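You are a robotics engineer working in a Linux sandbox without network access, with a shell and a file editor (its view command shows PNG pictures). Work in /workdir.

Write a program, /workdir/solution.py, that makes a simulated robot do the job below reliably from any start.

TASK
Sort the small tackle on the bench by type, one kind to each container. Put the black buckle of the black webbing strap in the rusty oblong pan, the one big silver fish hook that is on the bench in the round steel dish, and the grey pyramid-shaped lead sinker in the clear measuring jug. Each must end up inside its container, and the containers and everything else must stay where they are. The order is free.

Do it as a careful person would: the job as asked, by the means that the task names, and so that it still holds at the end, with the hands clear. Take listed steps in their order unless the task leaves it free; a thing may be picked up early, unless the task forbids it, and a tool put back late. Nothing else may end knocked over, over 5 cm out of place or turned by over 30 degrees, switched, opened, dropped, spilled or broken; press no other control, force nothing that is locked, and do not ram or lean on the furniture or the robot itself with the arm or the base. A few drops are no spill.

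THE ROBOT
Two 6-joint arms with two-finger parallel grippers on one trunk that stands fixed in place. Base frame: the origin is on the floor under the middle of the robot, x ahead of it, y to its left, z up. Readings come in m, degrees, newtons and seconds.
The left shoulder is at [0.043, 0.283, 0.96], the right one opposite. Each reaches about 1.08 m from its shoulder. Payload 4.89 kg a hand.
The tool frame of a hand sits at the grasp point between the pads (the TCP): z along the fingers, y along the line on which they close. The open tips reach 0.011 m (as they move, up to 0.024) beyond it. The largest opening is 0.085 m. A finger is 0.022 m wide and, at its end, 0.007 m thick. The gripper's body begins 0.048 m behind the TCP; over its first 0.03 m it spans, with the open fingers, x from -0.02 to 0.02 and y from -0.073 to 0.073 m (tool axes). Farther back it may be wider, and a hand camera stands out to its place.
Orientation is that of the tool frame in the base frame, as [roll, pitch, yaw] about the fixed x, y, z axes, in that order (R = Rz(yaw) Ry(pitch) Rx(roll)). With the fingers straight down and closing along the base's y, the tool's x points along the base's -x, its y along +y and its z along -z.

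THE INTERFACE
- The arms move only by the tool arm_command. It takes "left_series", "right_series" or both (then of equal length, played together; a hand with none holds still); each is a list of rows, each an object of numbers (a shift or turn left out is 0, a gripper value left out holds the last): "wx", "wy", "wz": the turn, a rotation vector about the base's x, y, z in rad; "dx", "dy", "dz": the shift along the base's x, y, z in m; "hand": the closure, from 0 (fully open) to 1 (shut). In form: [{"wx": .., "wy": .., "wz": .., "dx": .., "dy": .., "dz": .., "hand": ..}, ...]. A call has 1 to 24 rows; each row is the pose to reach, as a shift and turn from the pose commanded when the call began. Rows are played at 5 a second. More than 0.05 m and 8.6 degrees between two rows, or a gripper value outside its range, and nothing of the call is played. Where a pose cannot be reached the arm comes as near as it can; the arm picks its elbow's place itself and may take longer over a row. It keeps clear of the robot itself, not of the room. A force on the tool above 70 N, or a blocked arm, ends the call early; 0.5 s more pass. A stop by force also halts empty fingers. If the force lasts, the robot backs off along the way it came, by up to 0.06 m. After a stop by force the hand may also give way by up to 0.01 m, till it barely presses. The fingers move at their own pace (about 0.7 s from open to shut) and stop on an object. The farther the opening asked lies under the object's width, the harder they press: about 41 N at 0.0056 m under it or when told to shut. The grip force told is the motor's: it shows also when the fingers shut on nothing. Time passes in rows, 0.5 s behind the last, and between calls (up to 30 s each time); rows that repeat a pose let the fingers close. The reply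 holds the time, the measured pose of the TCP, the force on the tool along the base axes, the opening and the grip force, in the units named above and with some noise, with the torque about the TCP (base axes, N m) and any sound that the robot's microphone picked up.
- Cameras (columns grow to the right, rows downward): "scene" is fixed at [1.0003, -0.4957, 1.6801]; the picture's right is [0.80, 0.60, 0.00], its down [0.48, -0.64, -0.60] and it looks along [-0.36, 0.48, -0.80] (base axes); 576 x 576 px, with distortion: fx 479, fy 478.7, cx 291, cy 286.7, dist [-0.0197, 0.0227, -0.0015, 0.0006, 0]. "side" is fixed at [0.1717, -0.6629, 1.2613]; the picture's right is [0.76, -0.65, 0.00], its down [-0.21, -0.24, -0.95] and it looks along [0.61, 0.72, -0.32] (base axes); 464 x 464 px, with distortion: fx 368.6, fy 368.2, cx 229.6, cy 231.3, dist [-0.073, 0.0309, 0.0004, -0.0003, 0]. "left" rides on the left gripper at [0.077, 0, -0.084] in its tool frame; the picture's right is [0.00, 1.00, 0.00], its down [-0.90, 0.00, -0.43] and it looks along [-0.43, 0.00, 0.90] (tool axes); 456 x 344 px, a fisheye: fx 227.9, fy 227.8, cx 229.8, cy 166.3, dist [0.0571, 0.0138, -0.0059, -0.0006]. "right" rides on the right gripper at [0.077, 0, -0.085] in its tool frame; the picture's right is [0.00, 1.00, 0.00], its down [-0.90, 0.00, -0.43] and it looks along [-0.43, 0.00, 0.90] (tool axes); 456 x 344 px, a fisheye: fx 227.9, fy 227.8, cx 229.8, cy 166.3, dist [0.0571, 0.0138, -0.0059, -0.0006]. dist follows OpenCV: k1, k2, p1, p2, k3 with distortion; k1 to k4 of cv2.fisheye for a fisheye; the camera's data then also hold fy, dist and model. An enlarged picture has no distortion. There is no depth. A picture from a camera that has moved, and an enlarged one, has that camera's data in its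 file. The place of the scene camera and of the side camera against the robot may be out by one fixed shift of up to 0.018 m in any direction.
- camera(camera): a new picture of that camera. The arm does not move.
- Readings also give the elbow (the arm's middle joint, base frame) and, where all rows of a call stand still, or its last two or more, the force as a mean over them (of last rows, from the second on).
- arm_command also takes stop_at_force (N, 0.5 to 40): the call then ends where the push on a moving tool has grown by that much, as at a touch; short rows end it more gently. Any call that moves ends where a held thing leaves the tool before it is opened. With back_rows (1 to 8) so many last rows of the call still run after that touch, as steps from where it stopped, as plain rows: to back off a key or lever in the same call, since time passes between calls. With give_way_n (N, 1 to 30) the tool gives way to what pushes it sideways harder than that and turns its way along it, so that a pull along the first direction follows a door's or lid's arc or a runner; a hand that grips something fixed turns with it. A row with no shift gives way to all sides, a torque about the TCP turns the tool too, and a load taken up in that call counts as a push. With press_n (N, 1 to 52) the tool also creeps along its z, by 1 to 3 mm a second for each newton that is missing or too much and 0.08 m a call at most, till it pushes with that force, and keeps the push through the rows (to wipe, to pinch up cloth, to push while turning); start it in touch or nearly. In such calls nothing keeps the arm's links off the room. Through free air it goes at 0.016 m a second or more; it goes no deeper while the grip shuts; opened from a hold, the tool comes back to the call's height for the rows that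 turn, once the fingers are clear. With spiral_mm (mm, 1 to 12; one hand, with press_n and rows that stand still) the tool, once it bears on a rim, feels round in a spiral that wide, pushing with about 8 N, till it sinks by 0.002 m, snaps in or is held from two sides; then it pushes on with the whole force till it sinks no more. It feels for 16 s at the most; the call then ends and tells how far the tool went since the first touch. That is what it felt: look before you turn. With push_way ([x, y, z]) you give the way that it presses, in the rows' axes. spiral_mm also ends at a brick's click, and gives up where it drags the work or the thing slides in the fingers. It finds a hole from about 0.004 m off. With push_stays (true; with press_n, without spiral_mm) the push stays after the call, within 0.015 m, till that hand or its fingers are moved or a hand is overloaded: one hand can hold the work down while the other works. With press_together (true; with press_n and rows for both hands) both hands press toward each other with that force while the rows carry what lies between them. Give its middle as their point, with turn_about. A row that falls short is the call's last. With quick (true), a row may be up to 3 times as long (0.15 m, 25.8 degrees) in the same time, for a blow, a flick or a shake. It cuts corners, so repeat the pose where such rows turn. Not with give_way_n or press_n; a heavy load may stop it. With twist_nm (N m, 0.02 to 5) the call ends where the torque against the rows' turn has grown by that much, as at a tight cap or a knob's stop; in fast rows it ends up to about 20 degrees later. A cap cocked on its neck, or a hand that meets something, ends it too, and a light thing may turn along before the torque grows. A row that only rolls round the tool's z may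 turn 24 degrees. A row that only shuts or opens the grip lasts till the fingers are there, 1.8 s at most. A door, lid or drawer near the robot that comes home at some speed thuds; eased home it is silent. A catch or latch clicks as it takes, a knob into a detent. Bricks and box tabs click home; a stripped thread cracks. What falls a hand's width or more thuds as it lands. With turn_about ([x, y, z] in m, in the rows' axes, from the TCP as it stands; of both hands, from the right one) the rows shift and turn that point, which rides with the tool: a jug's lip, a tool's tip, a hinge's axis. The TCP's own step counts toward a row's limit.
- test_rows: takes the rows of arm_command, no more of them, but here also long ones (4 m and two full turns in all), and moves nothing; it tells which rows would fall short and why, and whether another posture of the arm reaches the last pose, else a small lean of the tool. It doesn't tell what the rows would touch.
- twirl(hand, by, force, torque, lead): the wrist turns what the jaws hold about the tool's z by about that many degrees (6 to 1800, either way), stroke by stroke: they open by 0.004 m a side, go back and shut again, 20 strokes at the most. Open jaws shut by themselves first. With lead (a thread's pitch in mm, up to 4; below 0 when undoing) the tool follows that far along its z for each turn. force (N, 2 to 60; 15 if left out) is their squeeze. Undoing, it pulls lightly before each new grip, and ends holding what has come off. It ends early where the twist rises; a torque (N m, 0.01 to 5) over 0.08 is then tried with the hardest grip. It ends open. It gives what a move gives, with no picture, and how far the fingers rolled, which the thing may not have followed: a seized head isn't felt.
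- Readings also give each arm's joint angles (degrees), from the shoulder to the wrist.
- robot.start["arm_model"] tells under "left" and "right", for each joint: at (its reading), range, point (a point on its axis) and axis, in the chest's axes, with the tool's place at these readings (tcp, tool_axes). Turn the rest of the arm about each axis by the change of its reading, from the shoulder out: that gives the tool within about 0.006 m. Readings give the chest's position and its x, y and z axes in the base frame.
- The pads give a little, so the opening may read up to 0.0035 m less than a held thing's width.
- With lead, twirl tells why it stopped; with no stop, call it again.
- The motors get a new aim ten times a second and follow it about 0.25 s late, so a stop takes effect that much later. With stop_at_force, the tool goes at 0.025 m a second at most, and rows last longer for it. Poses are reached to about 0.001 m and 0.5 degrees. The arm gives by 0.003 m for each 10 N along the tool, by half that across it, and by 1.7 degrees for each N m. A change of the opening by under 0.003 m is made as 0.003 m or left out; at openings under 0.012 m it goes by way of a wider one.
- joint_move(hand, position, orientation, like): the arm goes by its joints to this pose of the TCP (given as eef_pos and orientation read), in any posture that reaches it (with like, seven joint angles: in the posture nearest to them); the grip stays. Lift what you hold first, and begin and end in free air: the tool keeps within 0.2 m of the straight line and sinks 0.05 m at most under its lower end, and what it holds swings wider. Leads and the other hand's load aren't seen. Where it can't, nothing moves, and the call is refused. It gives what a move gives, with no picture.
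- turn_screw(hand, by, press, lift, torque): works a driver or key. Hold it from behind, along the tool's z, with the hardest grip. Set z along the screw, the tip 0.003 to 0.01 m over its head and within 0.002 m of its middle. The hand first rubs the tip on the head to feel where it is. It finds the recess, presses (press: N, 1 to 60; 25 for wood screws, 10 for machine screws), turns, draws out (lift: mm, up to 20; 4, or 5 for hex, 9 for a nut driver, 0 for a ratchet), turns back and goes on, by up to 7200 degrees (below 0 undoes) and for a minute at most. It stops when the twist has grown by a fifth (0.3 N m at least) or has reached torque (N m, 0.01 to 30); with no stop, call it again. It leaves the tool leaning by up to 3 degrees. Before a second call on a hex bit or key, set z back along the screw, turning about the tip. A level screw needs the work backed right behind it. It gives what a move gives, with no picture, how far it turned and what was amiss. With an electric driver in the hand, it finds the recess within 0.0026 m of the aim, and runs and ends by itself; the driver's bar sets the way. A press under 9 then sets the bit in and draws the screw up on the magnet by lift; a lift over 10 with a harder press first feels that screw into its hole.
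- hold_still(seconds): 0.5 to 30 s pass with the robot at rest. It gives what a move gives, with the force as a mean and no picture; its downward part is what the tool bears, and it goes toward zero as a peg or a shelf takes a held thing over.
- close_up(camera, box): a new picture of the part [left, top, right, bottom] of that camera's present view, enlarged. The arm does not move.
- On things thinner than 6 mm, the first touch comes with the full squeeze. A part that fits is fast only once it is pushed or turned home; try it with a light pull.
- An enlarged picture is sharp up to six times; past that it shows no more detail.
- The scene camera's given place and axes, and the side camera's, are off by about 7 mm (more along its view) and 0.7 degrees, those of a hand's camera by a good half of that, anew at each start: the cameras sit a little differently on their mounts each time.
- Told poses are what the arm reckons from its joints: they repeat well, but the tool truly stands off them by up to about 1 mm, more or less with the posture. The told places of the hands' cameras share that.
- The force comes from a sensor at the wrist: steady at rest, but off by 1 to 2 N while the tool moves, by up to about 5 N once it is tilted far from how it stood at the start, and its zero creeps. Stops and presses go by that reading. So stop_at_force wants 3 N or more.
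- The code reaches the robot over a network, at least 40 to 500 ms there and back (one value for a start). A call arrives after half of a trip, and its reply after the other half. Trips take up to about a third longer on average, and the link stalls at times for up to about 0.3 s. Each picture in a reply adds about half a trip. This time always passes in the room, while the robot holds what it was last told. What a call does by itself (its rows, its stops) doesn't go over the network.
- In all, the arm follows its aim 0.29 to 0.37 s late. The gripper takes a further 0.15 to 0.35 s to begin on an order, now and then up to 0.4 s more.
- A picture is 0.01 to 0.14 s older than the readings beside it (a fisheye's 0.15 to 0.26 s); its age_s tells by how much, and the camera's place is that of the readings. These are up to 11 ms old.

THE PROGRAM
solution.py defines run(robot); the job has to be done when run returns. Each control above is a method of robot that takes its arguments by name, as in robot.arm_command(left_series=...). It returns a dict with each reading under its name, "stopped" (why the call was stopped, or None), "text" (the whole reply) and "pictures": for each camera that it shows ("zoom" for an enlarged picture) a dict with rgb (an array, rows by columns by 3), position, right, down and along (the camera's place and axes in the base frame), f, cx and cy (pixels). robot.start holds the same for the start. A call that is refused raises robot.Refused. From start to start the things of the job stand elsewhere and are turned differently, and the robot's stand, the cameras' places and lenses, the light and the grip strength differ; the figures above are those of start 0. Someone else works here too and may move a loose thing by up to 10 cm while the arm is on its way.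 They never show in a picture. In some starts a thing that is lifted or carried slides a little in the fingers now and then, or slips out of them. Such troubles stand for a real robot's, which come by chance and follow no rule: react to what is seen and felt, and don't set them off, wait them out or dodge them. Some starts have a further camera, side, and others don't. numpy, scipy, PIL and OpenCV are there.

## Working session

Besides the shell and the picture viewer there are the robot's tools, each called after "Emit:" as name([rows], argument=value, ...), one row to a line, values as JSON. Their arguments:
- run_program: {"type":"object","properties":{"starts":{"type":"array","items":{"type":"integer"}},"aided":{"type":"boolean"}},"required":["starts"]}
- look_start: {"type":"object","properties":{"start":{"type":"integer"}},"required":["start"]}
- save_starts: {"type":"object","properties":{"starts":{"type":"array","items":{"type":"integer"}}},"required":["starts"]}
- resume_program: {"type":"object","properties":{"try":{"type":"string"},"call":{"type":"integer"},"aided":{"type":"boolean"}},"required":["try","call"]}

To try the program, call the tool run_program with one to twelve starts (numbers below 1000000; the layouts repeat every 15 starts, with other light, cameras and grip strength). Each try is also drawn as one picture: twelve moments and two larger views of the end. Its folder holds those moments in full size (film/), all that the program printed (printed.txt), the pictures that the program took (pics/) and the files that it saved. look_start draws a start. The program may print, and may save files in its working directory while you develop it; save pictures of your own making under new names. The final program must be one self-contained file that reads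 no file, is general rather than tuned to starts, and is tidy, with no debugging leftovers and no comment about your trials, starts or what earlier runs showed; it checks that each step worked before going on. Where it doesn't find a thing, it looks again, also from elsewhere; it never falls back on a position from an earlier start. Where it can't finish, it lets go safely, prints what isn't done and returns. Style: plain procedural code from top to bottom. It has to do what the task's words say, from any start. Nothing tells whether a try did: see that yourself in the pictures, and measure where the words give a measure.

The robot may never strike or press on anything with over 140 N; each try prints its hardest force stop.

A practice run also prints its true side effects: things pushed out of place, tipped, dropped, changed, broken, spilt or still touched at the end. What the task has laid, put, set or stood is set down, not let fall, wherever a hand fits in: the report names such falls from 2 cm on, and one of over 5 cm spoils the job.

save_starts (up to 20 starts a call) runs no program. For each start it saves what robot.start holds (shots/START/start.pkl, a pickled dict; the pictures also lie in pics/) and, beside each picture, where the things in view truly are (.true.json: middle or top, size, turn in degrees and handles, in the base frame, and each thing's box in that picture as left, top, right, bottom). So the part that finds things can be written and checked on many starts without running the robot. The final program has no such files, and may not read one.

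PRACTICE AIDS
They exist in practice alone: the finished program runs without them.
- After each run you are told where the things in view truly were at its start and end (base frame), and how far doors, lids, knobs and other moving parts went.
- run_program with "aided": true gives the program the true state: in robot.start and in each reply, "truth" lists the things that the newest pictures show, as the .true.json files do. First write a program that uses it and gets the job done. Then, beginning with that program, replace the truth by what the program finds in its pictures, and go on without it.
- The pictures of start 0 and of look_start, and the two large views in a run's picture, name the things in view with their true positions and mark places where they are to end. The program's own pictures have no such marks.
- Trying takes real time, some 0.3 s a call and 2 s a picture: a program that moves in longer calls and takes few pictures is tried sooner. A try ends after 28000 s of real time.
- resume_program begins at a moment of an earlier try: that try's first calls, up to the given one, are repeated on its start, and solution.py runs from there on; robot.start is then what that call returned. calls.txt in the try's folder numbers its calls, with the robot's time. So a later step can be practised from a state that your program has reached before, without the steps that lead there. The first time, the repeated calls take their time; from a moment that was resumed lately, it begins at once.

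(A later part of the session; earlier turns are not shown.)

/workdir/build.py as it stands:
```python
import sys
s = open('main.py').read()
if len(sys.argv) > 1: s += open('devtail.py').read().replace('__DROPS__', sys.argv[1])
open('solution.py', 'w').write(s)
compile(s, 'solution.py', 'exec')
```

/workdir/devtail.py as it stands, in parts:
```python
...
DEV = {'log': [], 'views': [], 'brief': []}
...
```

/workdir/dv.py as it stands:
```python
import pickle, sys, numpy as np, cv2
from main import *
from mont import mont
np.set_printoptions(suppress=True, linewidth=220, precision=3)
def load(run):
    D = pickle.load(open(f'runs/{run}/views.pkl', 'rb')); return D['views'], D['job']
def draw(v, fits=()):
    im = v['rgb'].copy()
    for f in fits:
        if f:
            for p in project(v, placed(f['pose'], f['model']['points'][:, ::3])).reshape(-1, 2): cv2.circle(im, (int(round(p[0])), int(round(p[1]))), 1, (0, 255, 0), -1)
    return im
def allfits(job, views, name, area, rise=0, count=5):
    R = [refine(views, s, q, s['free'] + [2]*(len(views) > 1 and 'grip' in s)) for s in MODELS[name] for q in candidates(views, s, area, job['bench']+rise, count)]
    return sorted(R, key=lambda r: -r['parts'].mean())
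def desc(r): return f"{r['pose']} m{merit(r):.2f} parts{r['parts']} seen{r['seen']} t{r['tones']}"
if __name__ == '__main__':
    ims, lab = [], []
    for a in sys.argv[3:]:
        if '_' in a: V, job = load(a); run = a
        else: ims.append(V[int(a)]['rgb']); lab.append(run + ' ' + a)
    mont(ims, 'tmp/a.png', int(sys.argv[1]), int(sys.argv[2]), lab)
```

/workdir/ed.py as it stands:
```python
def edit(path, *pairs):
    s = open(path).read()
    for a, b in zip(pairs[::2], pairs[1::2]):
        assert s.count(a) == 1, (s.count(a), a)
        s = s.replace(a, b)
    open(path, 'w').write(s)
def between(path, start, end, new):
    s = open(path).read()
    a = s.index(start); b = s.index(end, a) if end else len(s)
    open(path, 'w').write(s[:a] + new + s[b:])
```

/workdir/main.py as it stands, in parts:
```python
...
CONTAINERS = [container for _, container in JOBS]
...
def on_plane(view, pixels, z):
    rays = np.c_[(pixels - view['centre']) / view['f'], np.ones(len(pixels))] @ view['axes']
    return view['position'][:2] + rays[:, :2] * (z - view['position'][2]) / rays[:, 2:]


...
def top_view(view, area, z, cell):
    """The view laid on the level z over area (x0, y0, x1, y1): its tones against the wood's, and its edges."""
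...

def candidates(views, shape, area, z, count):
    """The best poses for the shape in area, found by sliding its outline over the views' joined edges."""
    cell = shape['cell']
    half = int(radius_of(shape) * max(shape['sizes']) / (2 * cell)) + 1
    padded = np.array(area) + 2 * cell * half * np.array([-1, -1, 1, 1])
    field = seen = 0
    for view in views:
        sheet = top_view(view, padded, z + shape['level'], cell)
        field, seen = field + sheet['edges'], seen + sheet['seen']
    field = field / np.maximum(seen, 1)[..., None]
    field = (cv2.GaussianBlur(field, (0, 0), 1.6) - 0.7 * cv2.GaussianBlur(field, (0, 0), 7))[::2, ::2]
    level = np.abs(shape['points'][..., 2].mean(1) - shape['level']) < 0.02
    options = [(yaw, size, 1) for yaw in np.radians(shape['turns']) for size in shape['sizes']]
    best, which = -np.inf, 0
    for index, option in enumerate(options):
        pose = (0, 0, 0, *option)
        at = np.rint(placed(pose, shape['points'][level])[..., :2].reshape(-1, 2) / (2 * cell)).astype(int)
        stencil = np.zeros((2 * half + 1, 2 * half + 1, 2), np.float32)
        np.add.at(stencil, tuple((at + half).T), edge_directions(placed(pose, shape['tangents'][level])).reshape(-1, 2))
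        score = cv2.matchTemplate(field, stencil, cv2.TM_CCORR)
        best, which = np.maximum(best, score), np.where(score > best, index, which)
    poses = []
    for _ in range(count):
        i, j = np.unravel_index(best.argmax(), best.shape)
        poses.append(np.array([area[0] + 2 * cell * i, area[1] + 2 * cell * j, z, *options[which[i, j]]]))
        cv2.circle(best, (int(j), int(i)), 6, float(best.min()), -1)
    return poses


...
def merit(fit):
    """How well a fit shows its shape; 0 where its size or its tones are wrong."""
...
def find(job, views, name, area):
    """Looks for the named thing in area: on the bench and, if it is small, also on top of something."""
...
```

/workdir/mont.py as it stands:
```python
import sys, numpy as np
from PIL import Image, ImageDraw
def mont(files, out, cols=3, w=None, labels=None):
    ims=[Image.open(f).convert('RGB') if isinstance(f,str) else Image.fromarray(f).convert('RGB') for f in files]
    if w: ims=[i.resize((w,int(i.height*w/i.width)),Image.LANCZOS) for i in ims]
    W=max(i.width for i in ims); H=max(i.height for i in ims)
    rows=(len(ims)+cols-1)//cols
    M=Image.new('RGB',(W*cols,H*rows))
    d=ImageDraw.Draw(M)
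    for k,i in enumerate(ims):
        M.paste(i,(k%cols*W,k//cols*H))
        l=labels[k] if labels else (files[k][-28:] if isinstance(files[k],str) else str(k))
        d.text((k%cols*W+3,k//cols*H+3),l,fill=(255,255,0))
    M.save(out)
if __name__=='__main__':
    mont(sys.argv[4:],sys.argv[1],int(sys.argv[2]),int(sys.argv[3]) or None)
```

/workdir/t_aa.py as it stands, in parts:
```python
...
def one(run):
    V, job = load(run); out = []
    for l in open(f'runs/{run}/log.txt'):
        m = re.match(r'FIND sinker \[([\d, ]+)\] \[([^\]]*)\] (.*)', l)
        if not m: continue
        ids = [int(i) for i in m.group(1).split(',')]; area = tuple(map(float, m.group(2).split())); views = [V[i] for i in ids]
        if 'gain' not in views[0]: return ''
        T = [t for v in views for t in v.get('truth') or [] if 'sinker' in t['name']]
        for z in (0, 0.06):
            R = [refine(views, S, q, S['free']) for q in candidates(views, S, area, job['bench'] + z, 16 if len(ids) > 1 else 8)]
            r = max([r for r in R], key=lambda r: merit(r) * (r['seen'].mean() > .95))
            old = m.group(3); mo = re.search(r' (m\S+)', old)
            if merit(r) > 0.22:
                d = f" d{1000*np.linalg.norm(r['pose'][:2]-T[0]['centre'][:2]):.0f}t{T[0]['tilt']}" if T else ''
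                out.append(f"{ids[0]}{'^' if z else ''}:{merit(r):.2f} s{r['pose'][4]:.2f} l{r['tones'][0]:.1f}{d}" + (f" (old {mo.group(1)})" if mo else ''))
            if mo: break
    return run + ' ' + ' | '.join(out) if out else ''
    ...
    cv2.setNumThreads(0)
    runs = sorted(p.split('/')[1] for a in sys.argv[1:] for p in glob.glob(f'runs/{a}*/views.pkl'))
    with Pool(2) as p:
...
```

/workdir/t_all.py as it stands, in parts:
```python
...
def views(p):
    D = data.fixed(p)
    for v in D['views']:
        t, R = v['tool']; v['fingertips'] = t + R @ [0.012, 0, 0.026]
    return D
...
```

View /workdir/runs/025_start612349/film.png

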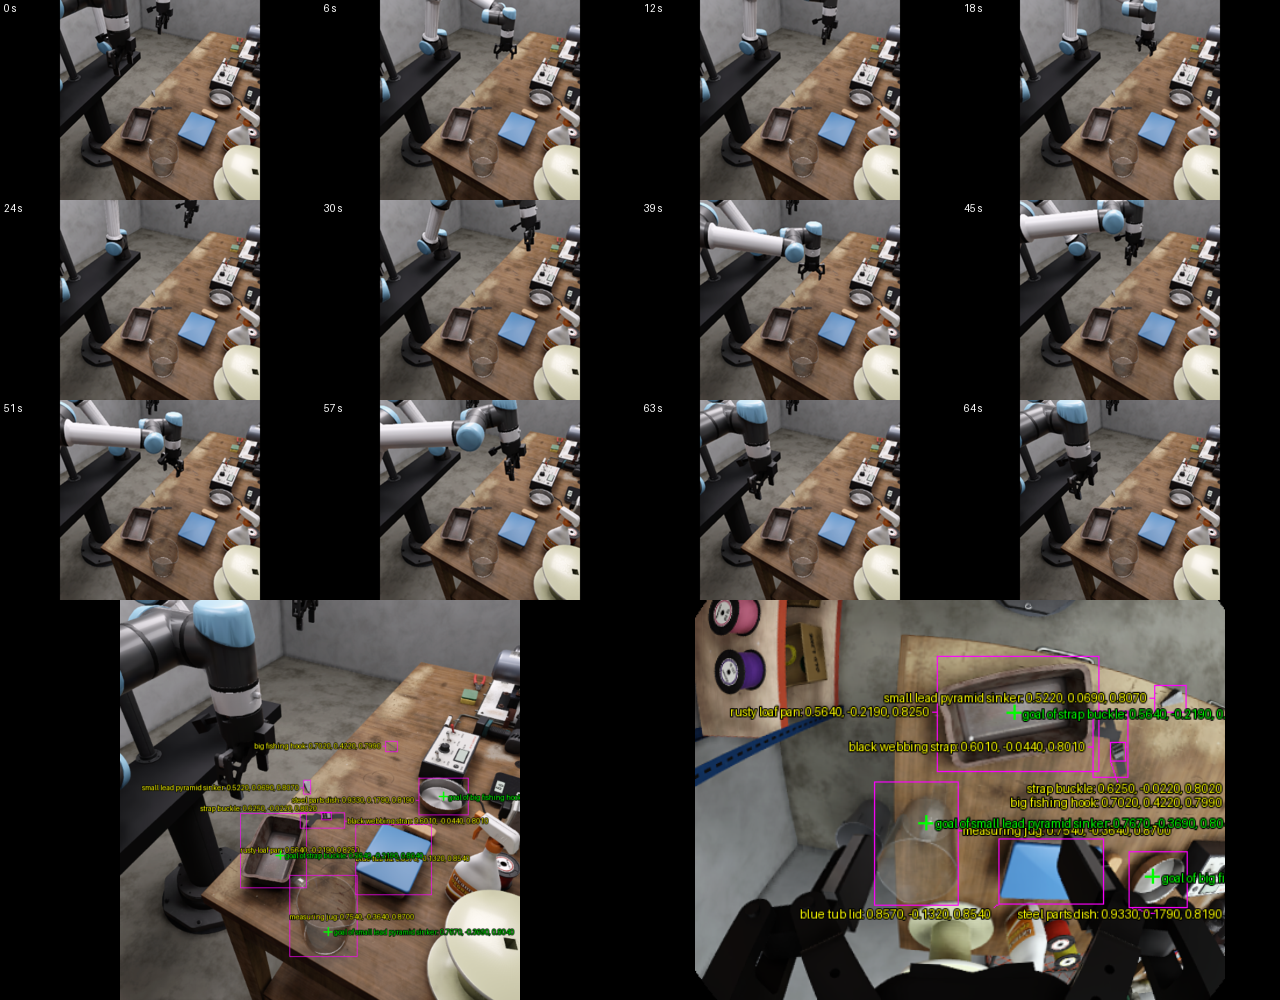

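```bash
cd /workdir && cp main.py main_old6.py && python - <<'E'
from ed import *
edit('main.py',
'''def candidates(views, shape, area, z, count):''','''def joined_edges(views, area, z, cell):
    """The mean of the views' edges on the level z over area. Each view is laid out only where it reaches."""
    size = np.ceil((area[2:] - area[:2]) / cell).astype(int)
    field, seen = np.zeros((*size, 2), np.float32), np.zeros(size, np.float32)
    for view in views:
        height, width, _ = view['rgb'].shape
        corners = (on_plane(view, np.array(list(product((0, width), (0, height)))), z) - area[:2]) / cell
        (i0, j0), (i1, j1) = np.clip([corners.min(0), corners.max(0)], 0, size).astype(int)
        if i0 < i1 and j0 < j1:
            sheet = top_view(view, np.tile(area[:2], 2) + cell * np.array([i0, j0, i1 - 0.5, j1 - 0.5]), z, cell)
            field[i0:i1, j0:j1] += sheet['edges']
            seen[i0:i1, j0:j1] += sheet['seen']
    return field / np.maximum(seen, 1)[..., None]


def candidates(views, shape, area, z, count):''',
'''    field = seen = 0
    for view in views:
        sheet = top_view(view, padded, z + shape['level'], cell)
        field, seen = field + sheet['edges'], seen + sheet['seen']
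    field = field / np.maximum(seen, 1)[..., None]
''','''    field = joined_edges(views, padded, z + shape['level'], cell)
''')
E
python t_mem.py 025_start612349
cat > t_ab.py <<'E'
from dv import *
import re, glob, main, main_old6, resource
from multiprocessing import Pool
def one(run):
    V, job = load(run); out = []; n = 0
    for l in open(f'runs/{run}/log.txt'):
        m = re.match(r'FIND (\w+) \[([\d, ]+)\] \[([^\]]*)\] (.*)', l)
        if not m or len(m.group(3).split()) < 4: continue
        name = m.group(1); ids = [int(i) for i in m.group(2).split(',')]; area = tuple(map(float, m.group(3).split())); R = []
        for M in (main_old6, main):
            j = dict(job, found={k: v for k, v in job['found'].items() if k in CONTAINERS})
            R.append(j['found'][name] if M.find(j, [V[i] for i in ids], name, area) else None)
        n += 1
        if (R[0] is None) != (R[1] is None) or (R[0] and np.linalg.norm(R[0]['pose'][:3] - R[1]['pose'][:3]) > 0.001):
            out.append(f"{name}{ids[0]} " + ' / '.join(f"{r['pose'][:3]} m{merit(r):.2f}" if r else '-' for r in R))
    return f'{run} {n} same but: {out}'
if __name__ == '__main__':
    cv2.setNumThreads(0)
    runs = sorted(p.split('/')[1] for a in sys.argv[1:] for p in glob.glob(f'runs/{a}*/views.pkl'))
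    with Pool(2) as p:
        for s in p.imap(one, runs): print(s, flush=True)
E
python - <<'E'
from dv import *
V,job=load('021_start57'); v=V[15]; z=job['bench']
h,w,_=v['rgb'].shape; c=on_plane(v,np.array(list(product((0,w),(0,h)))),z)
for k in (-2,0.5,1.5,2.5,5):
    for a in (np.r_[c.max(0)-k*0.001, c.max(0)+0.1], np.r_[c.max(0)[0]-k*0.001,c.min(0)[1],c.max(0)+0.1], np.r_[c.min(0)[0],c.max(0)[1]-k*0.001,c.max(0)+0.1]):
        f=joined_edges([v],a,z,0.001); assert np.isfinite(f).all() and f.dtype==np.float32
print('slivers ok')
E
timeout 480 python t_ab.py 021_start6
```

```text
start 101
calibration 163 5
dish True [0.9322 0.1782 0.7974 0.     1.0278 1.    ] 0.77 163 6
pan True [ 0.5627 -0.2204  0.7974  1.7834  0.9657  1.047 ] 0.61 163 10
jug True [ 0.7671 -0.3687  0.7974  2.7944  1.0028  1.    ] 0.63 163 16
sinker True [0.5119 0.0836 0.7974 5.3119 1.0877 1.    ] 0.68 266 22
hook True [0.7195 0.4091 0.7974 2.593  1.0015 1.    ] 0.65 266 35
buckle True [ 0.6248 -0.0229  0.7974  3.635   1.      1.    ] 0.6 270 44
270
slivers ok
021_start60 27 same but: []
021_start61 27 same but: []
021_start62 42 same but: []
021_start63 30 same but: []
021_start64 27 same but: []
021_start65 27 same but: []
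021_start66 34 same but: []
021_start67 33 same but: []
```

```bash
cd /workdir && python build.py && cmp main.py solution.py && awk 'length>120' solution.py | wc -l && grep -c "open(\|pickle\|truth\|DEV" solution.py; md5sum solution.py
```

```text
0
0
443b7effa22927266b720fce164cbf99  solution.py
```

Emit:
run_program(starts=[612349,30001,45002,90005,120009,210012,330013,480014,540003,660010,720011,870000])

```text
start 612349: the program ran to its end; ended at 322 s after 133 calls; force stops 0; side effects: none; picture: runs/026_start612349/film.png
truly, at the start (base frame, m): strap buckle middle [0.625, -0.022, 0.802], turned -152.0 degrees; rusty loaf pan middle [0.564, -0.219, 0.825], turned -78.0 degrees; big fishing hook middle [0.702, 0.422, 0.799], turned 149.0 degrees; steel parts dish middle [0.933, 0.179, 0.819], turned 107.0 degrees; small lead pyramid sinker middle [0.522, 0.069, 0.807], turned 35.0 degrees; measuring jug middle [0.754, -0.364, 0.87], turned 160.0 degrees; black webbing strap middle [0.601, -0.044, 0.801], its own corners [[0.677, -0.005, 0.798], [0.668, 0.011, 0.798], [0.606, -0.022, 0.799], [0.588, -0.02, 0.799]], 89% lying open
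truly, at the end (base frame, m): strap buckle middle [0.571, -0.26, 0.806], turned -135.0 degrees; rusty loaf pan middle [0.565, -0.219, 0.825], turned -78.0 degrees; big fishing hook middle [0.935, 0.179, 0.814], turned 151.0 degrees; steel parts dish middle [0.933, 0.179, 0.819], turned 107.0 degrees; small lead pyramid sinker middle [0.751, -0.335, 0.826], turned 83.0 degrees; measuring jug middle [0.751, -0.357, 0.87], turned 159.0 degrees
truly, parts that move: drive head switch turns from 0 (shut) to 48 (open) degrees: -0 at the start, -0 to -0 on the way, -0 at the end; speed dial turns from 0 (shut) to 240 (open) degrees: 0 at the start, 0 to 0 on the way, 0 at the end; take-up switch turns from 0 (shut) to 48 (open) degrees: -0 at the start, -0 to -0 on the way, -0 at the end; tool drawer slides from 0 (shut) to 320 (open) mm: 0 at the start, 0 to 0 on the way, 0 at the end; counter zero key slides from 0 (shut) to 2 (open) mm: -0 at the start, -0 to -0 on the way, -0 at the end; power switch turns from 0 (shut) to 48 (open) degrees: -0 at the start, -0 to -0 on the way, -0 at the end; degreaser bottle trigger turns from 0 (shut) to 20 (open) degrees: -0 at the start, -0 to -0 on the way, -0 at the end; tackle drawer slides from 0 (shut) to 320 (open) mm: 0 at the start, 0 to 0 on the way, 0 at the end
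The sinker lies in the jug.
The hook lies in the dish.
The buckle lies in the pan.

start 30001: the program ran to its end; ended at 466 s after 207 calls; force stops 0; side effects: none; picture: runs/026_start30001/film.png
truly, at the start (base frame, m): strap buckle middle [0.718, 0.26, 0.805], turned 66.0 degrees; rusty loaf pan middle [0.668, -0.157, 0.829], turned 132.0 degrees; big fishing hook middle [0.709, 0.481, 0.802], turned -166.0 degrees; steel parts dish middle [0.916, 0.357, 0.821], turned -88.0 degrees; small lead pyramid sinker middle [0.661, 0.047, 0.81], turned 118.0 degrees; measuring jug middle [0.892, -0.169, 0.873], turned 113.0 degrees; drive head switch middle [0.813, 0.458, 0.891], turned to -0.0 degrees (shut 0.0, open 48.0); speed dial middle [0.818, 0.526, 0.882], turned to 0.0 degrees (shut 0.0, open 240.0); take-up switch middle [0.806, 0.593, 0.891], turned to -0.0 degrees (shut 0.0, open 48.0); power switch middle [0.803, 0.653, 0.891], turned to -0.0 degrees (shut 0.0, open 48.0); counter zero key middle [0.881, 0.457, 0.872], slid to -0.0 (shut 0.0, open 0.002); black webbing strap middle [0.723, 0.293, 0.804], its own corners [[0.688, 0.215, 0.801], [0.704, 0.207, 0.801], [0.732, 0.272, 0.802], [0.747, 0.281, 0.802]], 88% lying open
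truly, at the end (base frame, m): strap buckle middle [0.695, -0.186, 0.809], turned 80.0 degrees; rusty loaf pan middle [0.668, -0.157, 0.829], turned 132.0 degrees; big fishing hook middle [0.917, 0.358, 0.816], turned -119.0 degrees; steel parts dish middle [0.915, 0.357, 0.821], turned -88.0 degrees; small lead pyramid sinker middle [0.887, -0.215, 0.814], turned 56.0 degrees; measuring jug middle [0.888, -0.171, 0.873], turned 113.0 degrees
truly, parts that move: drive head switch turns from 0 (shut) to 48 (open) degrees: -0 at the start, -0 to -0 on the way, -0 at the end; speed dial turns from 0 (shut) to 240 (open) degrees: 0 at the start, 0 to 0 on the way, 0 at the end; take-up switch turns from 0 (shut) to 48 (open) degrees: -0 at the start, -0 to -0 on the way, -0 at the end; power switch turns from 0 (shut) to 48 (open) degrees: -0 at the start, -0 to -0 on the way, -0 at the end; counter zero key slides from 0 (shut) to 2 (open) mm: -0 at the start, -0 to -0 on the way, -0 at the end; tool drawer slides from 0 (shut) to 320 (open) mm: 0 at the start, 0 to 0 on the way, 0 at the end; kitchen scale tare button slides from 0 (shut) to 2 (open) mm: -0 at the start, -0 to -0 on the way, -0 at the end; degreaser bottle trigger turns from 0 (shut) to 20 (open) degrees: -0 at the start, -0 to -0 on the way, -0 at the end
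The sinker lies in the jug.
The hook lies in the dish.
The buckle lies in the pan.

start 45002: the program ran to its end; ended at 457 s after 213 calls; force stops 0; side effects: none; picture: runs/026_start45002/film.png
truly, at the start (base frame, m): strap buckle middle [0.603, 0.046, 0.799], turned -85.0 degrees; rusty loaf pan middle [0.608, -0.194, 0.824], turned 172.0 degrees; big fishing hook middle [0.559, 0.488, 0.796], turned 104.0 degrees; steel parts dish middle [0.922, 0.225, 0.814], turned 84.0 degrees; small lead pyramid sinker middle [0.722, 0.297, 0.803], turned 120.0 degrees; measuring jug middle [0.808, -0.294, 0.867], turned -91.0 degrees; drive head switch middle [0.843, 0.36, 0.885], turned to -0.0 degrees (shut 0.0, open 48.0)
truly, at the end (base frame, m): strap buckle middle [0.649, -0.201, 0.804], turned -64.0 degrees; rusty loaf pan middle [0.608, -0.194, 0.824], turned 172.0 degrees; big fishing hook middle [0.921, 0.225, 0.809], turned 108.0 degrees; steel parts dish middle [0.922, 0.225, 0.814], turned 84.0 degrees; small lead pyramid sinker middle [0.812, -0.269, 0.821], turned 20.0 degrees; measuring jug middle [0.802, -0.293, 0.867], turned -90.0 degrees
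truly, parts that move: drive head switch turns from 0 (shut) to 48 (open) degrees: -0 at the start, -0 to -0 on the way, -0 at the end; speed dial turns from 0 (shut) to 240 (open) degrees: 0 at the start, 0 to 0 on the way, 0 at the end; counter zero key slides from 0 (shut) to 2 (open) mm: -0 at the start, -0 to -0 on the way, -0 at the end; take-up switch turns from 0 (shut) to 48 (open) degrees: -0 at the start, -0 to -0 on the way, -0 at the end; tool drawer slides from 0 (shut) to 320 (open) mm: 0 at the start, 0 to 0 on the way, 0 at the end; kitchen scale tare button slides from 0 (shut) to 2 (open) mm: -0 at the start, -0 to -0 on the way, -0 at the end; power switch turns from 0 (shut) to 48 (open) degrees: -0 at the start, -0 to -0 on the way, -0 at the end; degreaser bottle trigger turns from 0 (shut) to 20 (open) degrees: -0 at the start, -0 to -0 on the way, -0 at the end
The sinker lies in the jug.
The hook lies in the dish.
The buckle lies in the pan.

start 90005: the program ran to its end; ended at 295 s after 137 calls; force stops 0; side effects: none; picture: runs/026_start90005/film.png
truly, at the start (base frame, m): strap buckle middle [0.647, 0.112, 0.806], turned 156.0 degrees; rusty loaf pan middle [0.492, -0.291, 0.829], turned -87.0 degrees; big fishing hook middle [0.672, 0.181, 0.803], turned -130.0 degrees; steel parts dish middle [0.835, 0.202, 0.823], turned 90.0 degrees; small lead pyramid sinker middle [0.594, 0.288, 0.81], turned -156.0 degrees; measuring jug middle [0.747, -0.325, 0.873], turned 60.0 degrees; blue tub lid middle [0.807, -0.102, 0.858], turned -91.0 degrees; white rinse tub middle [0.807, -0.102, 0.831], turned -91.0 degrees; black webbing strap middle [0.614, 0.117, 0.804], its own corners [[0.692, 0.082, 0.801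], [0.699, 0.098, 0.801], [0.635, 0.126, 0.803], [0.625, 0.142, 0.803]], 88% lying open
truly, at the end (base frame, m): strap buckle middle [0.49, -0.337, 0.812], turned 140.0 degrees; rusty loaf pan middle [0.492, -0.291, 0.829], turned -87.0 degrees; big fishing hook middle [0.836, 0.202, 0.818], turned -129.0 degrees; steel parts dish middle [0.835, 0.202, 0.823], turned 90.0 degrees; small lead pyramid sinker middle [0.735, -0.347, 0.809], turned -176.0 degrees; measuring jug middle [0.749, -0.333, 0.873], turned 63.0 degrees; black webbing strap middle [0.479, -0.296, 0.807], its own corners [[0.525, -0.378, 0.81], [0.536, -0.364, 0.81], [0.462, -0.196, 0.826], [0.444, -0.198, 0.823]], 90% lying open
truly, parts that move: drive head switch turns from 0 (shut) to 48 (open) degrees: -0 at the start, -0 to -0 on the way, -0 at the end; speed dial turns from 0 (shut) to 240 (open) degrees: 0 at the start, 0 to 0 on the way, 0 at the end; counter zero key slides from 0 (shut) to 2 (open) mm: -0 at the start, -0 to -0 on the way, -0 at the end; take-up switch turns from 0 (shut) to 48 (open) degrees: -0 at the start, -0 to -0 on the way, -0 at the end; power switch turns from 0 (shut) to 48 (open) degrees: -0 at the start, -0 to -0 on the way, -0 at the end; tool drawer slides from 0 (shut) to 320 (open) mm: 0 at the start, 0 to 0 on the way, 0 at the end; kitchen scale tare button slides from 0 (shut) to 2 (open) mm: -0 at the start, -0 to -0 on the way, -0 at the end; degreaser bottle trigger turns from 0 (shut) to 20 (open) degrees: -0 at the start, -0 to -0 on the way, -0 at the end
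The sinker lies in the jug.
The hook lies in the dish.
The buckle lies in the pan.

start 120009: the program ran to its end; ended at 295 s after 138 calls; force stops 0; side effects: none; picture: runs/026_start120009/film.png
truly, at the start (base frame, m): strap buckle middle [0.643, 0.007, 0.812], turned -111.0 degrees; rusty loaf pan middle [0.511, -0.173, 0.835], turned 96.0 degrees; big fishing hook middle [0.531, 0.362, 0.81], turned 64.0 degrees; steel parts dish middle [0.755, 0.289, 0.828], turned 156.0 degrees; small lead pyramid sinker middle [0.465, 0.272, 0.817], turned 104.0 degrees; measuring jug middle [0.713, -0.209, 0.88], turned 175.0 degrees; drive head switch middle [0.783, 0.428, 0.898], turned to -0.0 degrees (shut 0.0, open 48.0); speed dial middle [0.79, 0.496, 0.889], turned to 0.0 degrees (shut 0.0, open 240.0)
truly, at the end (base frame, m): strap buckle middle [0.517, -0.212, 0.818], turned -179.0 degrees; rusty loaf pan middle [0.511, -0.173, 0.835], turned 96.0 degrees; big fishing hook middle [0.754, 0.305, 0.823], turned 76.0 degrees; steel parts dish middle [0.755, 0.289, 0.828], turned 156.0 degrees; small lead pyramid sinker middle [0.697, -0.195, 0.831], turned 110.0 degrees; measuring jug middle [0.706, -0.21, 0.88], turned 175.0 degrees
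truly, parts that move: drive head switch turns from 0 (shut) to 48 (open) degrees: -0 at the start, -0 to -0 on the way, -0 at the end; speed dial turns from 0 (shut) to 240 (open) degrees: 0 at the start, 0 to 0 on the way, 0 at the end; counter zero key slides from 0 (shut) to 2 (open) mm: -0 at the start, -0 to -0 on the way, -0 at the end; take-up switch turns from 0 (shut) to 48 (open) degrees: -0 at the start, -0 to -0 on the way, -0 at the end; tool drawer slides from 0 (shut) to 320 (open) mm: 0 at the start, 0 to 0 on the way, 0 at the end; power switch turns from 0 (shut) to 48 (open) degrees: -0 at the start, -0 to -0 on the way, -0 at the end; degreaser bottle trigger turns from 0 (shut) to 20 (open) degrees: -0 at the start, -0 to -0 on the way, -0 at the end; kitchen scale tare button slides from 0 (shut) to 2 (open) mm: -0 at the start, -0 to -0 on the way, -0 at the end
The sinker lies in the jug.
The hook lies in the dish.
The buckle lies in the pan.

start 210012: the program ran to its end; ended at 304 s after 137 calls; force stops 0; side effects: none; picture: runs/026_start210012/film.png
truly, at the start (base frame, m): strap buckle middle [0.571, 0.096, 0.81], turned -9.0 degrees; rusty loaf pan middle [0.598, -0.123, 0.834], turned 161.0 degrees; big fishing hook middle [0.464, 0.041, 0.807], turned 99.0 degrees; steel parts dish middle [0.702, 0.259, 0.827], turned -162.0 degrees; small lead pyramid sinker middle [0.483, 0.227, 0.815], turned 50.0 degrees; measuring jug middle [0.85, -0.219, 0.877], turned 114.0 degrees
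truly, at the end (base frame, m): strap buckle middle [0.635, -0.135, 0.814], turned 48.0 degrees; rusty loaf pan middle [0.597, -0.123, 0.834], turned 161.0 degrees; big fishing hook middle [0.703, 0.259, 0.822], turned 100.0 degrees; steel parts dish middle [0.702, 0.259, 0.827], turned -162.0 degrees; small lead pyramid sinker middle [0.866, -0.238, 0.819], turned 50.0 degrees; measuring jug middle [0.845, -0.211, 0.877], turned 112.0 degrees
truly, parts that move: drive head switch turns from 0 (shut) to 48 (open) degrees: -0 at the start, -0 to -0 on the way, -0 at the end; speed dial turns from 0 (shut) to 240 (open) degrees: 0 at the start, 0 to 0 on the way, 0 at the end; counter zero key slides from 0 (shut) to 2 (open) mm: -0 at the start, -0 to -0 on the way, -0 at the end; take-up switch turns from 0 (shut) to 48 (open) degrees: -0 at the start, -0 to -0 on the way, -0 at the end; tool drawer slides from 0 (shut) to 320 (open) mm: 0 at the start, 0 to 0 on the way, 0 at the end; power switch turns from 0 (shut) to 48 (open) degrees: -0 at the start, -0 to -0 on the way, -0 at the end; degreaser bottle trigger turns from 0 (shut) to 20 (open) degrees: -0 at the start, -0 to -0 on the way, -0 at the end; kitchen scale tare button slides from 0 (shut) to 2 (open) mm: -0 at the start, -0 to -0 on the way, -0 at the end
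The sinker lies in the jug.
The hook lies in the dish.
The buckle lies in the pan.

start 330013: the program ran to its end; ended at 350 s after 173 calls; force stops 0; side effects: none; picture: runs/026_start330013/film.png
truly, at the start (base frame, m): strap buckle middle [0.6, 0.089, 0.808], turned -25.0 degrees; rusty loaf pan middle [0.623, -0.188, 0.831], turned 57.0 degrees; big fishing hook middle [0.457, 0.27, 0.805], turned 104.0 degrees; steel parts dish middle [0.714, 0.313, 0.825], turned 26.0 degrees; small lead pyramid sinker middle [0.477, 0.122, 0.812], turned -86.0 degrees; measuring jug middle [0.857, -0.271, 0.875], turned -178.0 degrees
truly, at the end (base frame, m): strap buckle middle [0.604, -0.222, 0.812], turned -43.0 degrees; rusty loaf pan middle [0.623, -0.188, 0.831], turned 57.0 degrees; big fishing hook middle [0.714, 0.315, 0.82], turned 106.0 degrees; steel parts dish middle [0.714, 0.313, 0.825], turned 26.0 degrees; small lead pyramid sinker middle [0.885, -0.263, 0.829], turned -36.0 degrees; measuring jug middle [0.857, -0.271, 0.875], turned -178.0 degrees
truly, parts that move: drive head switch turns from 0 (shut) to 48 (open) degrees: -0 at the start, -0 to -0 on the way, -0 at the end; speed dial turns from 0 (shut) to 240 (open) degrees: 0 at the start, 0 to 0 on the way, 0 at the end; counter zero key slides from 0 (shut) to 2 (open) mm: -0 at the start, -0 to -0 on the way, -0 at the end; take-up switch turns from 0 (shut) to 48 (open) degrees: -0 at the start, -0 to -0 on the way, -0 at the end; tool drawer slides from 0 (shut) to 320 (open) mm: 0 at the start, 0 to 0 on the way, 0 at the end; power switch turns from 0 (shut) to 48 (open) degrees: -0 at the start, -0 to -0 on the way, -0 at the end; degreaser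 bottle trigger turns from 0 (shut) to 20 (open) degrees: -0 at the start, -0 to -0 on the way, -0 at the end; kitchen scale tare button slides from 0 (shut) to 2 (open) mm: -0 at the start, -0 to -0 on the way, -0 at the end
The sinker left the hand in the jug, but is not made out there.
The hook lies in the dish.
The buckle lies in the pan.

start 480014: the program ran to its end; ended at 333 s after 142 calls; force stops 0; side effects: none; picture: runs/026_start480014/film.png
truly, at the start (base frame, m): strap buckle middle [0.507, 0.098, 0.8], turned -150.0 degrees; rusty loaf pan middle [0.562, -0.182, 0.822], turned 114.0 degrees; big fishing hook middle [0.703, 0.223, 0.797], turned 14.0 degrees; steel parts dish middle [0.864, 0.32, 0.816], turned 4.0 degrees; small lead pyramid sinker middle [0.461, 0.199, 0.804], turned -23.0 degrees; measuring jug middle [0.806, -0.226, 0.867], turned 179.0 degrees; drive head switch middle [0.761, 0.474, 0.885], turned to -0.0 degrees (shut 0.0, open 48.0); black webbing strap middle [0.484, 0.075, 0.798], its own corners [[0.558, 0.117, 0.795], [0.549, 0.133, 0.795], [0.489, 0.097, 0.796], [0.471, 0.099, 0.796]], 88% lying open; nail brush middle [0.832, 0.194, 0.812], turned 0.0 degrees; counter zero key middle [0.829, 0.475, 0.866], slid to -0.0 (shut 0.0, open 0.002); speed dial middle [0.763, 0.543, 0.876], turned to 0.0 degrees (shut 0.0, open 240.0); blue tub lid middle [0.826, 0.038, 0.852], turned -85.0 degrees
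truly, at the end (base frame, m): strap buckle middle [0.579, -0.218, 0.803], turned -155.0 degrees; rusty loaf pan middle [0.562, -0.182, 0.822], turned 114.0 degrees; big fishing hook middle [0.865, 0.318, 0.811], turned 17.0 degrees; steel parts dish middle [0.864, 0.32, 0.816], turned 4.0 degrees; small lead pyramid sinker middle [0.829, -0.219, 0.822], turned -85.0 degrees; measuring jug middle [0.81, -0.217, 0.867], turned 179.0 degrees
truly, parts that move: drive head switch turns from 0 (shut) to 48 (open) degrees: -0 at the start, -0 to -0 on the way, -0 at the end; counter zero key slides from 0 (shut) to 2 (open) mm: -0 at the start, -0 to -0 on the way, -0 at the end; speed dial turns from 0 (shut) to 240 (open) degrees: 0 at the start, 0 to 0 on the way, 0 at the end; take-up switch turns from 0 (shut) to 48 (open) degrees: -0 at the start, -0 to -0 on the way, -0 at the end; tool drawer slides from 0 (shut) to 320 (open) mm: 0 at the start, 0 to 0 on the way, 0 at the end; degreaser bottle trigger turns from 0 (shut) to 20 (open) degrees: -0 at the start, -0 to -0 on the way, -0 at the end; power switch turns from 0 (shut) to 48 (open) degrees: -0 at the start, -0 to -0 on the way, -0 at the end; kitchen scale tare button slides from 0 (shut) to 2 (open) mm: -0 at the start, -0 to -0 on the way, -0 at the end
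The sinker lies in the jug.
The hook lies in the dish.
The buckle lies in the pan.

start 540003: the program ran to its end; ended at 367 s after 156 calls; force stops 0; side effects: none; picture: runs/026_start540003/film.png
truly, at the start (base frame, m): strap buckle middle [0.686, 0.279, 0.798], turned 83.0 degrees; rusty loaf pan middle [0.57, -0.01, 0.821], turned -174.0 degrees; big fishing hook middle [0.507, 0.113, 0.795], turned -133.0 degrees; steel parts dish middle [0.801, 0.307, 0.813], turned -178.0 degrees; small lead pyramid sinker middle [0.644, 0.394, 0.804], turned 132.0 degrees; measuring jug middle [0.864, -0.192, 0.866], turned -160.0 degrees; drive head switch middle [0.799, 0.438, 0.884], turned to -0.0 degrees (shut 0.0, open 48.0); speed dial middle [0.801, 0.507, 0.875], turned to 0.0 degrees (shut 0.0, open 240.0); take-up switch middle [0.786, 0.573, 0.884], turned to -0.0 degrees (shut 0.0, open 48.0); black webbing strap middle [0.681, 0.312, 0.797], its own corners [[0.671, 0.227, 0.794], [0.688, 0.225, 0.794], [0.696, 0.295, 0.795], [0.708, 0.308, 0.795]], 88% lying open; power switch middle [0.78, 0.632, 0.884], turned to -0.0 degrees (shut 0.0, open 48.0); counter zero key middle [0.867, 0.44, 0.865], slid to -0.0 (shut 0.0, open 0.002)
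truly, at the end (base frame, m): strap buckle middle [0.533, -0.013, 0.802], turned 44.0 degrees; rusty loaf pan middle [0.57, -0.01, 0.821], turned -174.0 degrees; big fishing hook middle [0.8, 0.307, 0.808], turned -134.0 degrees; steel parts dish middle [0.801, 0.307, 0.813], turned -178.0 degrees; small lead pyramid sinker middle [0.892, -0.196, 0.808], turned 134.0 degrees; measuring jug middle [0.864, -0.192, 0.866], turned -160.0 degrees
truly, parts that move: drive head switch turns from 0 (shut) to 48 (open) degrees: -0 at the start, -0 to -0 on the way, -0 at the end; speed dial turns from 0 (shut) to 240 (open) degrees: 0 at the start, 0 to 0 on the way, 0 at the end; take-up switch turns from 0 (shut) to 48 (open) degrees: -0 at the start, -0 to -0 on the way, -0 at the end; power switch turns from 0 (shut) to 48 (open) degrees: -0 at the start, -0 to -0 on the way, -0 at the end; counter zero key slides from 0 (shut) to 2 (open) mm: -0 at the start, -0 to -0 on the way, -0 at the end; tool drawer slides from 0 (shut) to 320 (open) mm: 0 at the start, 0 to 0 on the way, 0 at the end; kitchen scale tare button slides from 0 (shut) to 2 (open) mm: -0 at the start, -0 to -0 on the way, -0 at the end; degreaser bottle trigger turns from 0 (shut) to 20 (open) degrees: -0 at the start, -0 to -0 on the way, -0 at the end
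The sinker lies in the jug.
The hook lies in the dish.
The buckle lies in the pan.

start 660010: the program ran to its end; ended at 392 s after 187 calls; force stops 0; side effects: none; picture: runs/026_start660010/film.png
truly, at the start (base frame, m): strap buckle middle [0.532, 0.065, 0.799], turned 155.0 degrees; rusty loaf pan middle [0.578, -0.258, 0.823], turned -62.0 degrees; big fishing hook middle [0.6, 0.351, 0.796], turned -103.0 degrees; steel parts dish middle [0.781, 0.248, 0.815], turned 164.0 degrees; small lead pyramid sinker middle [0.542, 0.321, 0.803], turned 172.0 degrees; measuring jug middle [0.808, -0.317, 0.866], turned -20.0 degrees
truly, at the end (base frame, m): strap buckle middle [0.596, -0.299, 0.806], turned 171.0 degrees; rusty loaf pan middle [0.578, -0.258, 0.823], turned -62.0 degrees; big fishing hook middle [0.807, 0.22, 0.81], turned -110.0 degrees; steel parts dish middle [0.781, 0.248, 0.815], turned 164.0 degrees; small lead pyramid sinker middle [0.787, -0.348, 0.821], turned 131.0 degrees; measuring jug middle [0.807, -0.32, 0.866], turned -20.0 degrees
truly, parts that move: drive head switch turns from 0 (shut) to 48 (open) degrees: -0 at the start, -0 to -0 on the way, -0 at the end; speed dial turns from 0 (shut) to 240 (open) degrees: 0 at the start, 0 to 0 on the way, 0 at the end; counter zero key slides from 0 (shut) to 2 (open) mm: -0 at the start, -0 to -0 on the way, -0 at the end; take-up switch turns from 0 (shut) to 48 (open) degrees: -0 at the start, -0 to -0 on the way, -0 at the end; tool drawer slides from 0 (shut) to 320 (open) mm: 0 at the start, 0 to 0 on the way, 0 at the end; power switch turns from 0 (shut) to 48 (open) degrees: -0 at the start, -0 to -0 on the way, -0 at the end; kitchen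 scale tare button slides from 0 (shut) to 2 (open) mm: -0 at the start, -0 to -0 on the way, -0 at the end; degreaser bottle trigger turns from 0 (shut) to 20 (open) degrees: -0 at the start, -0 to -0 on the way, -0 at the end
The sinker lies in the jug.
The hook lies in the dish.
The buckle lies in the pan.

start 720011: the program ran to its end; ended at 290 s after 134 calls; force stops 0; side effects: none; picture: runs/026_start720011/film.png
truly, at the start (base frame, m): strap buckle middle [0.609, 0.125, 0.795], turned 166.0 degrees; rusty loaf pan middle [0.589, -0.157, 0.819], turned -84.0 degrees; big fishing hook middle [0.645, 0.262, 0.792], turned 162.0 degrees; steel parts dish middle [0.934, 0.179, 0.81], turned -6.0 degrees; small lead pyramid sinker middle [0.525, 0.08, 0.8], turned -62.0 degrees; measuring jug middle [0.774, -0.321, 0.863], turned 151.0 degrees; blue tub lid middle [0.854, -0.085, 0.847], turned -96.0 degrees
truly, at the end (base frame, m): strap buckle middle [0.592, -0.198, 0.8], turned 148.0 degrees; rusty loaf pan middle [0.589, -0.157, 0.819], turned -84.0 degrees; big fishing hook middle [0.935, 0.179, 0.805], turned 161.0 degrees; steel parts dish middle [0.934, 0.179, 0.81], turned -6.0 degrees; small lead pyramid sinker middle [0.8, -0.324, 0.801], turned -113.0 degrees; measuring jug middle [0.781, -0.318, 0.863], turned 150.0 degrees
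truly, parts that move: drive head switch turns from 0 (shut) to 48 (open) degrees: -0 at the start, -0 to -0 on the way, -0 at the end; speed dial turns from 0 (shut) to 240 (open) degrees: 0 at the start, 0 to 0 on the way, 0 at the end; counter zero key slides from 0 (shut) to 2 (open) mm: -0 at the start, -0 to -0 on the way, -0 at the end; take-up switch turns from 0 (shut) to 48 (open) degrees: -0 at the start, -0 to -0 on the way, -0 at the end; tool drawer slides from 0 (shut) to 320 (open) mm: 0 at the start, 0 to 0 on the way, 0 at the end; power switch turns from 0 (shut) to 48 (open) degrees: -0 at the start, -0 to -0 on the way, -0 at the end; degreaser bottle trigger turns from 0 (shut) to 20 (open) degrees: -0 at the start, -0 to -0 on the way, -0 at the end; tackle drawer slides from 0 (shut) to 320 (open) mm: 0 at the start, 0 to 0 on the way, 0 at the end
The sinker lies in the jug.
The hook lies in the dish.
The buckle lies in the pan.

start 870000: the program ran to its end; ended at 342 s after 136 calls; force stops 0; side effects: none; picture: runs/026_start870000/film.png
truly, at the start (base frame, m): strap buckle middle [0.652, 0.255, 0.801], turned -46.0 degrees; rusty loaf pan middle [0.655, -0.231, 0.826], turned -175.0 degrees; big fishing hook middle [0.713, 0.153, 0.798], turned -143.0 degrees; steel parts dish middle [0.888, 0.227, 0.819], turned 180.0 degrees; small lead pyramid sinker middle [0.569, 0.031, 0.806], turned 6.0 degrees; measuring jug middle [0.889, -0.248, 0.869], turned -11.0 degrees
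truly, at the end (base frame, m): strap buckle middle [0.614, -0.236, 0.806], turned -67.0 degrees; rusty loaf pan middle [0.655, -0.231, 0.826], turned -175.0 degrees; big fishing hook middle [0.887, 0.226, 0.813], turned -144.0 degrees; steel parts dish middle [0.888, 0.227, 0.819], turned 180.0 degrees; small lead pyramid sinker middle [0.848, -0.225, 0.81], turned -56.0 degrees; measuring jug middle [0.888, -0.246, 0.869], turned -10.0 degrees
truly, parts that move: drive head switch turns from 0 (shut) to 48 (open) degrees: -0 at the start, -0 to -0 on the way, -0 at the end; speed dial turns from 0 (shut) to 240 (open) degrees: 0 at the start, 0 to 0 on the way, 0 at the end; counter zero key slides from 0 (shut) to 2 (open) mm: -0 at the start, -0 to -0 on the way, -0 at the end; tool drawer slides from 0 (shut) to 320 (open) mm: 0 at the start, 0 to 0 on the way, 0 at the end; take-up switch turns from 0 (shut) to 48 (open) degrees: -0 at the start, -0 to -0 on the way, -0 at the end; power switch turns from 0 (shut) to 48 (open) degrees: -0 at the start, -0 to -0 on the way, -0 at the end; kitchen scale tare button slides from 0 (shut) to 2 (open) mm: -0 at the start, -0 to -0 on the way, -0 at the end; degreaser bottle trigger turns from 0 (shut) to 20 (open) degrees: -0 at the start, -0 to -0 on the way, -0 at the end
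The sinker lies in the jug.
The hook lies in the dish.
The buckle lies in the pan.
```

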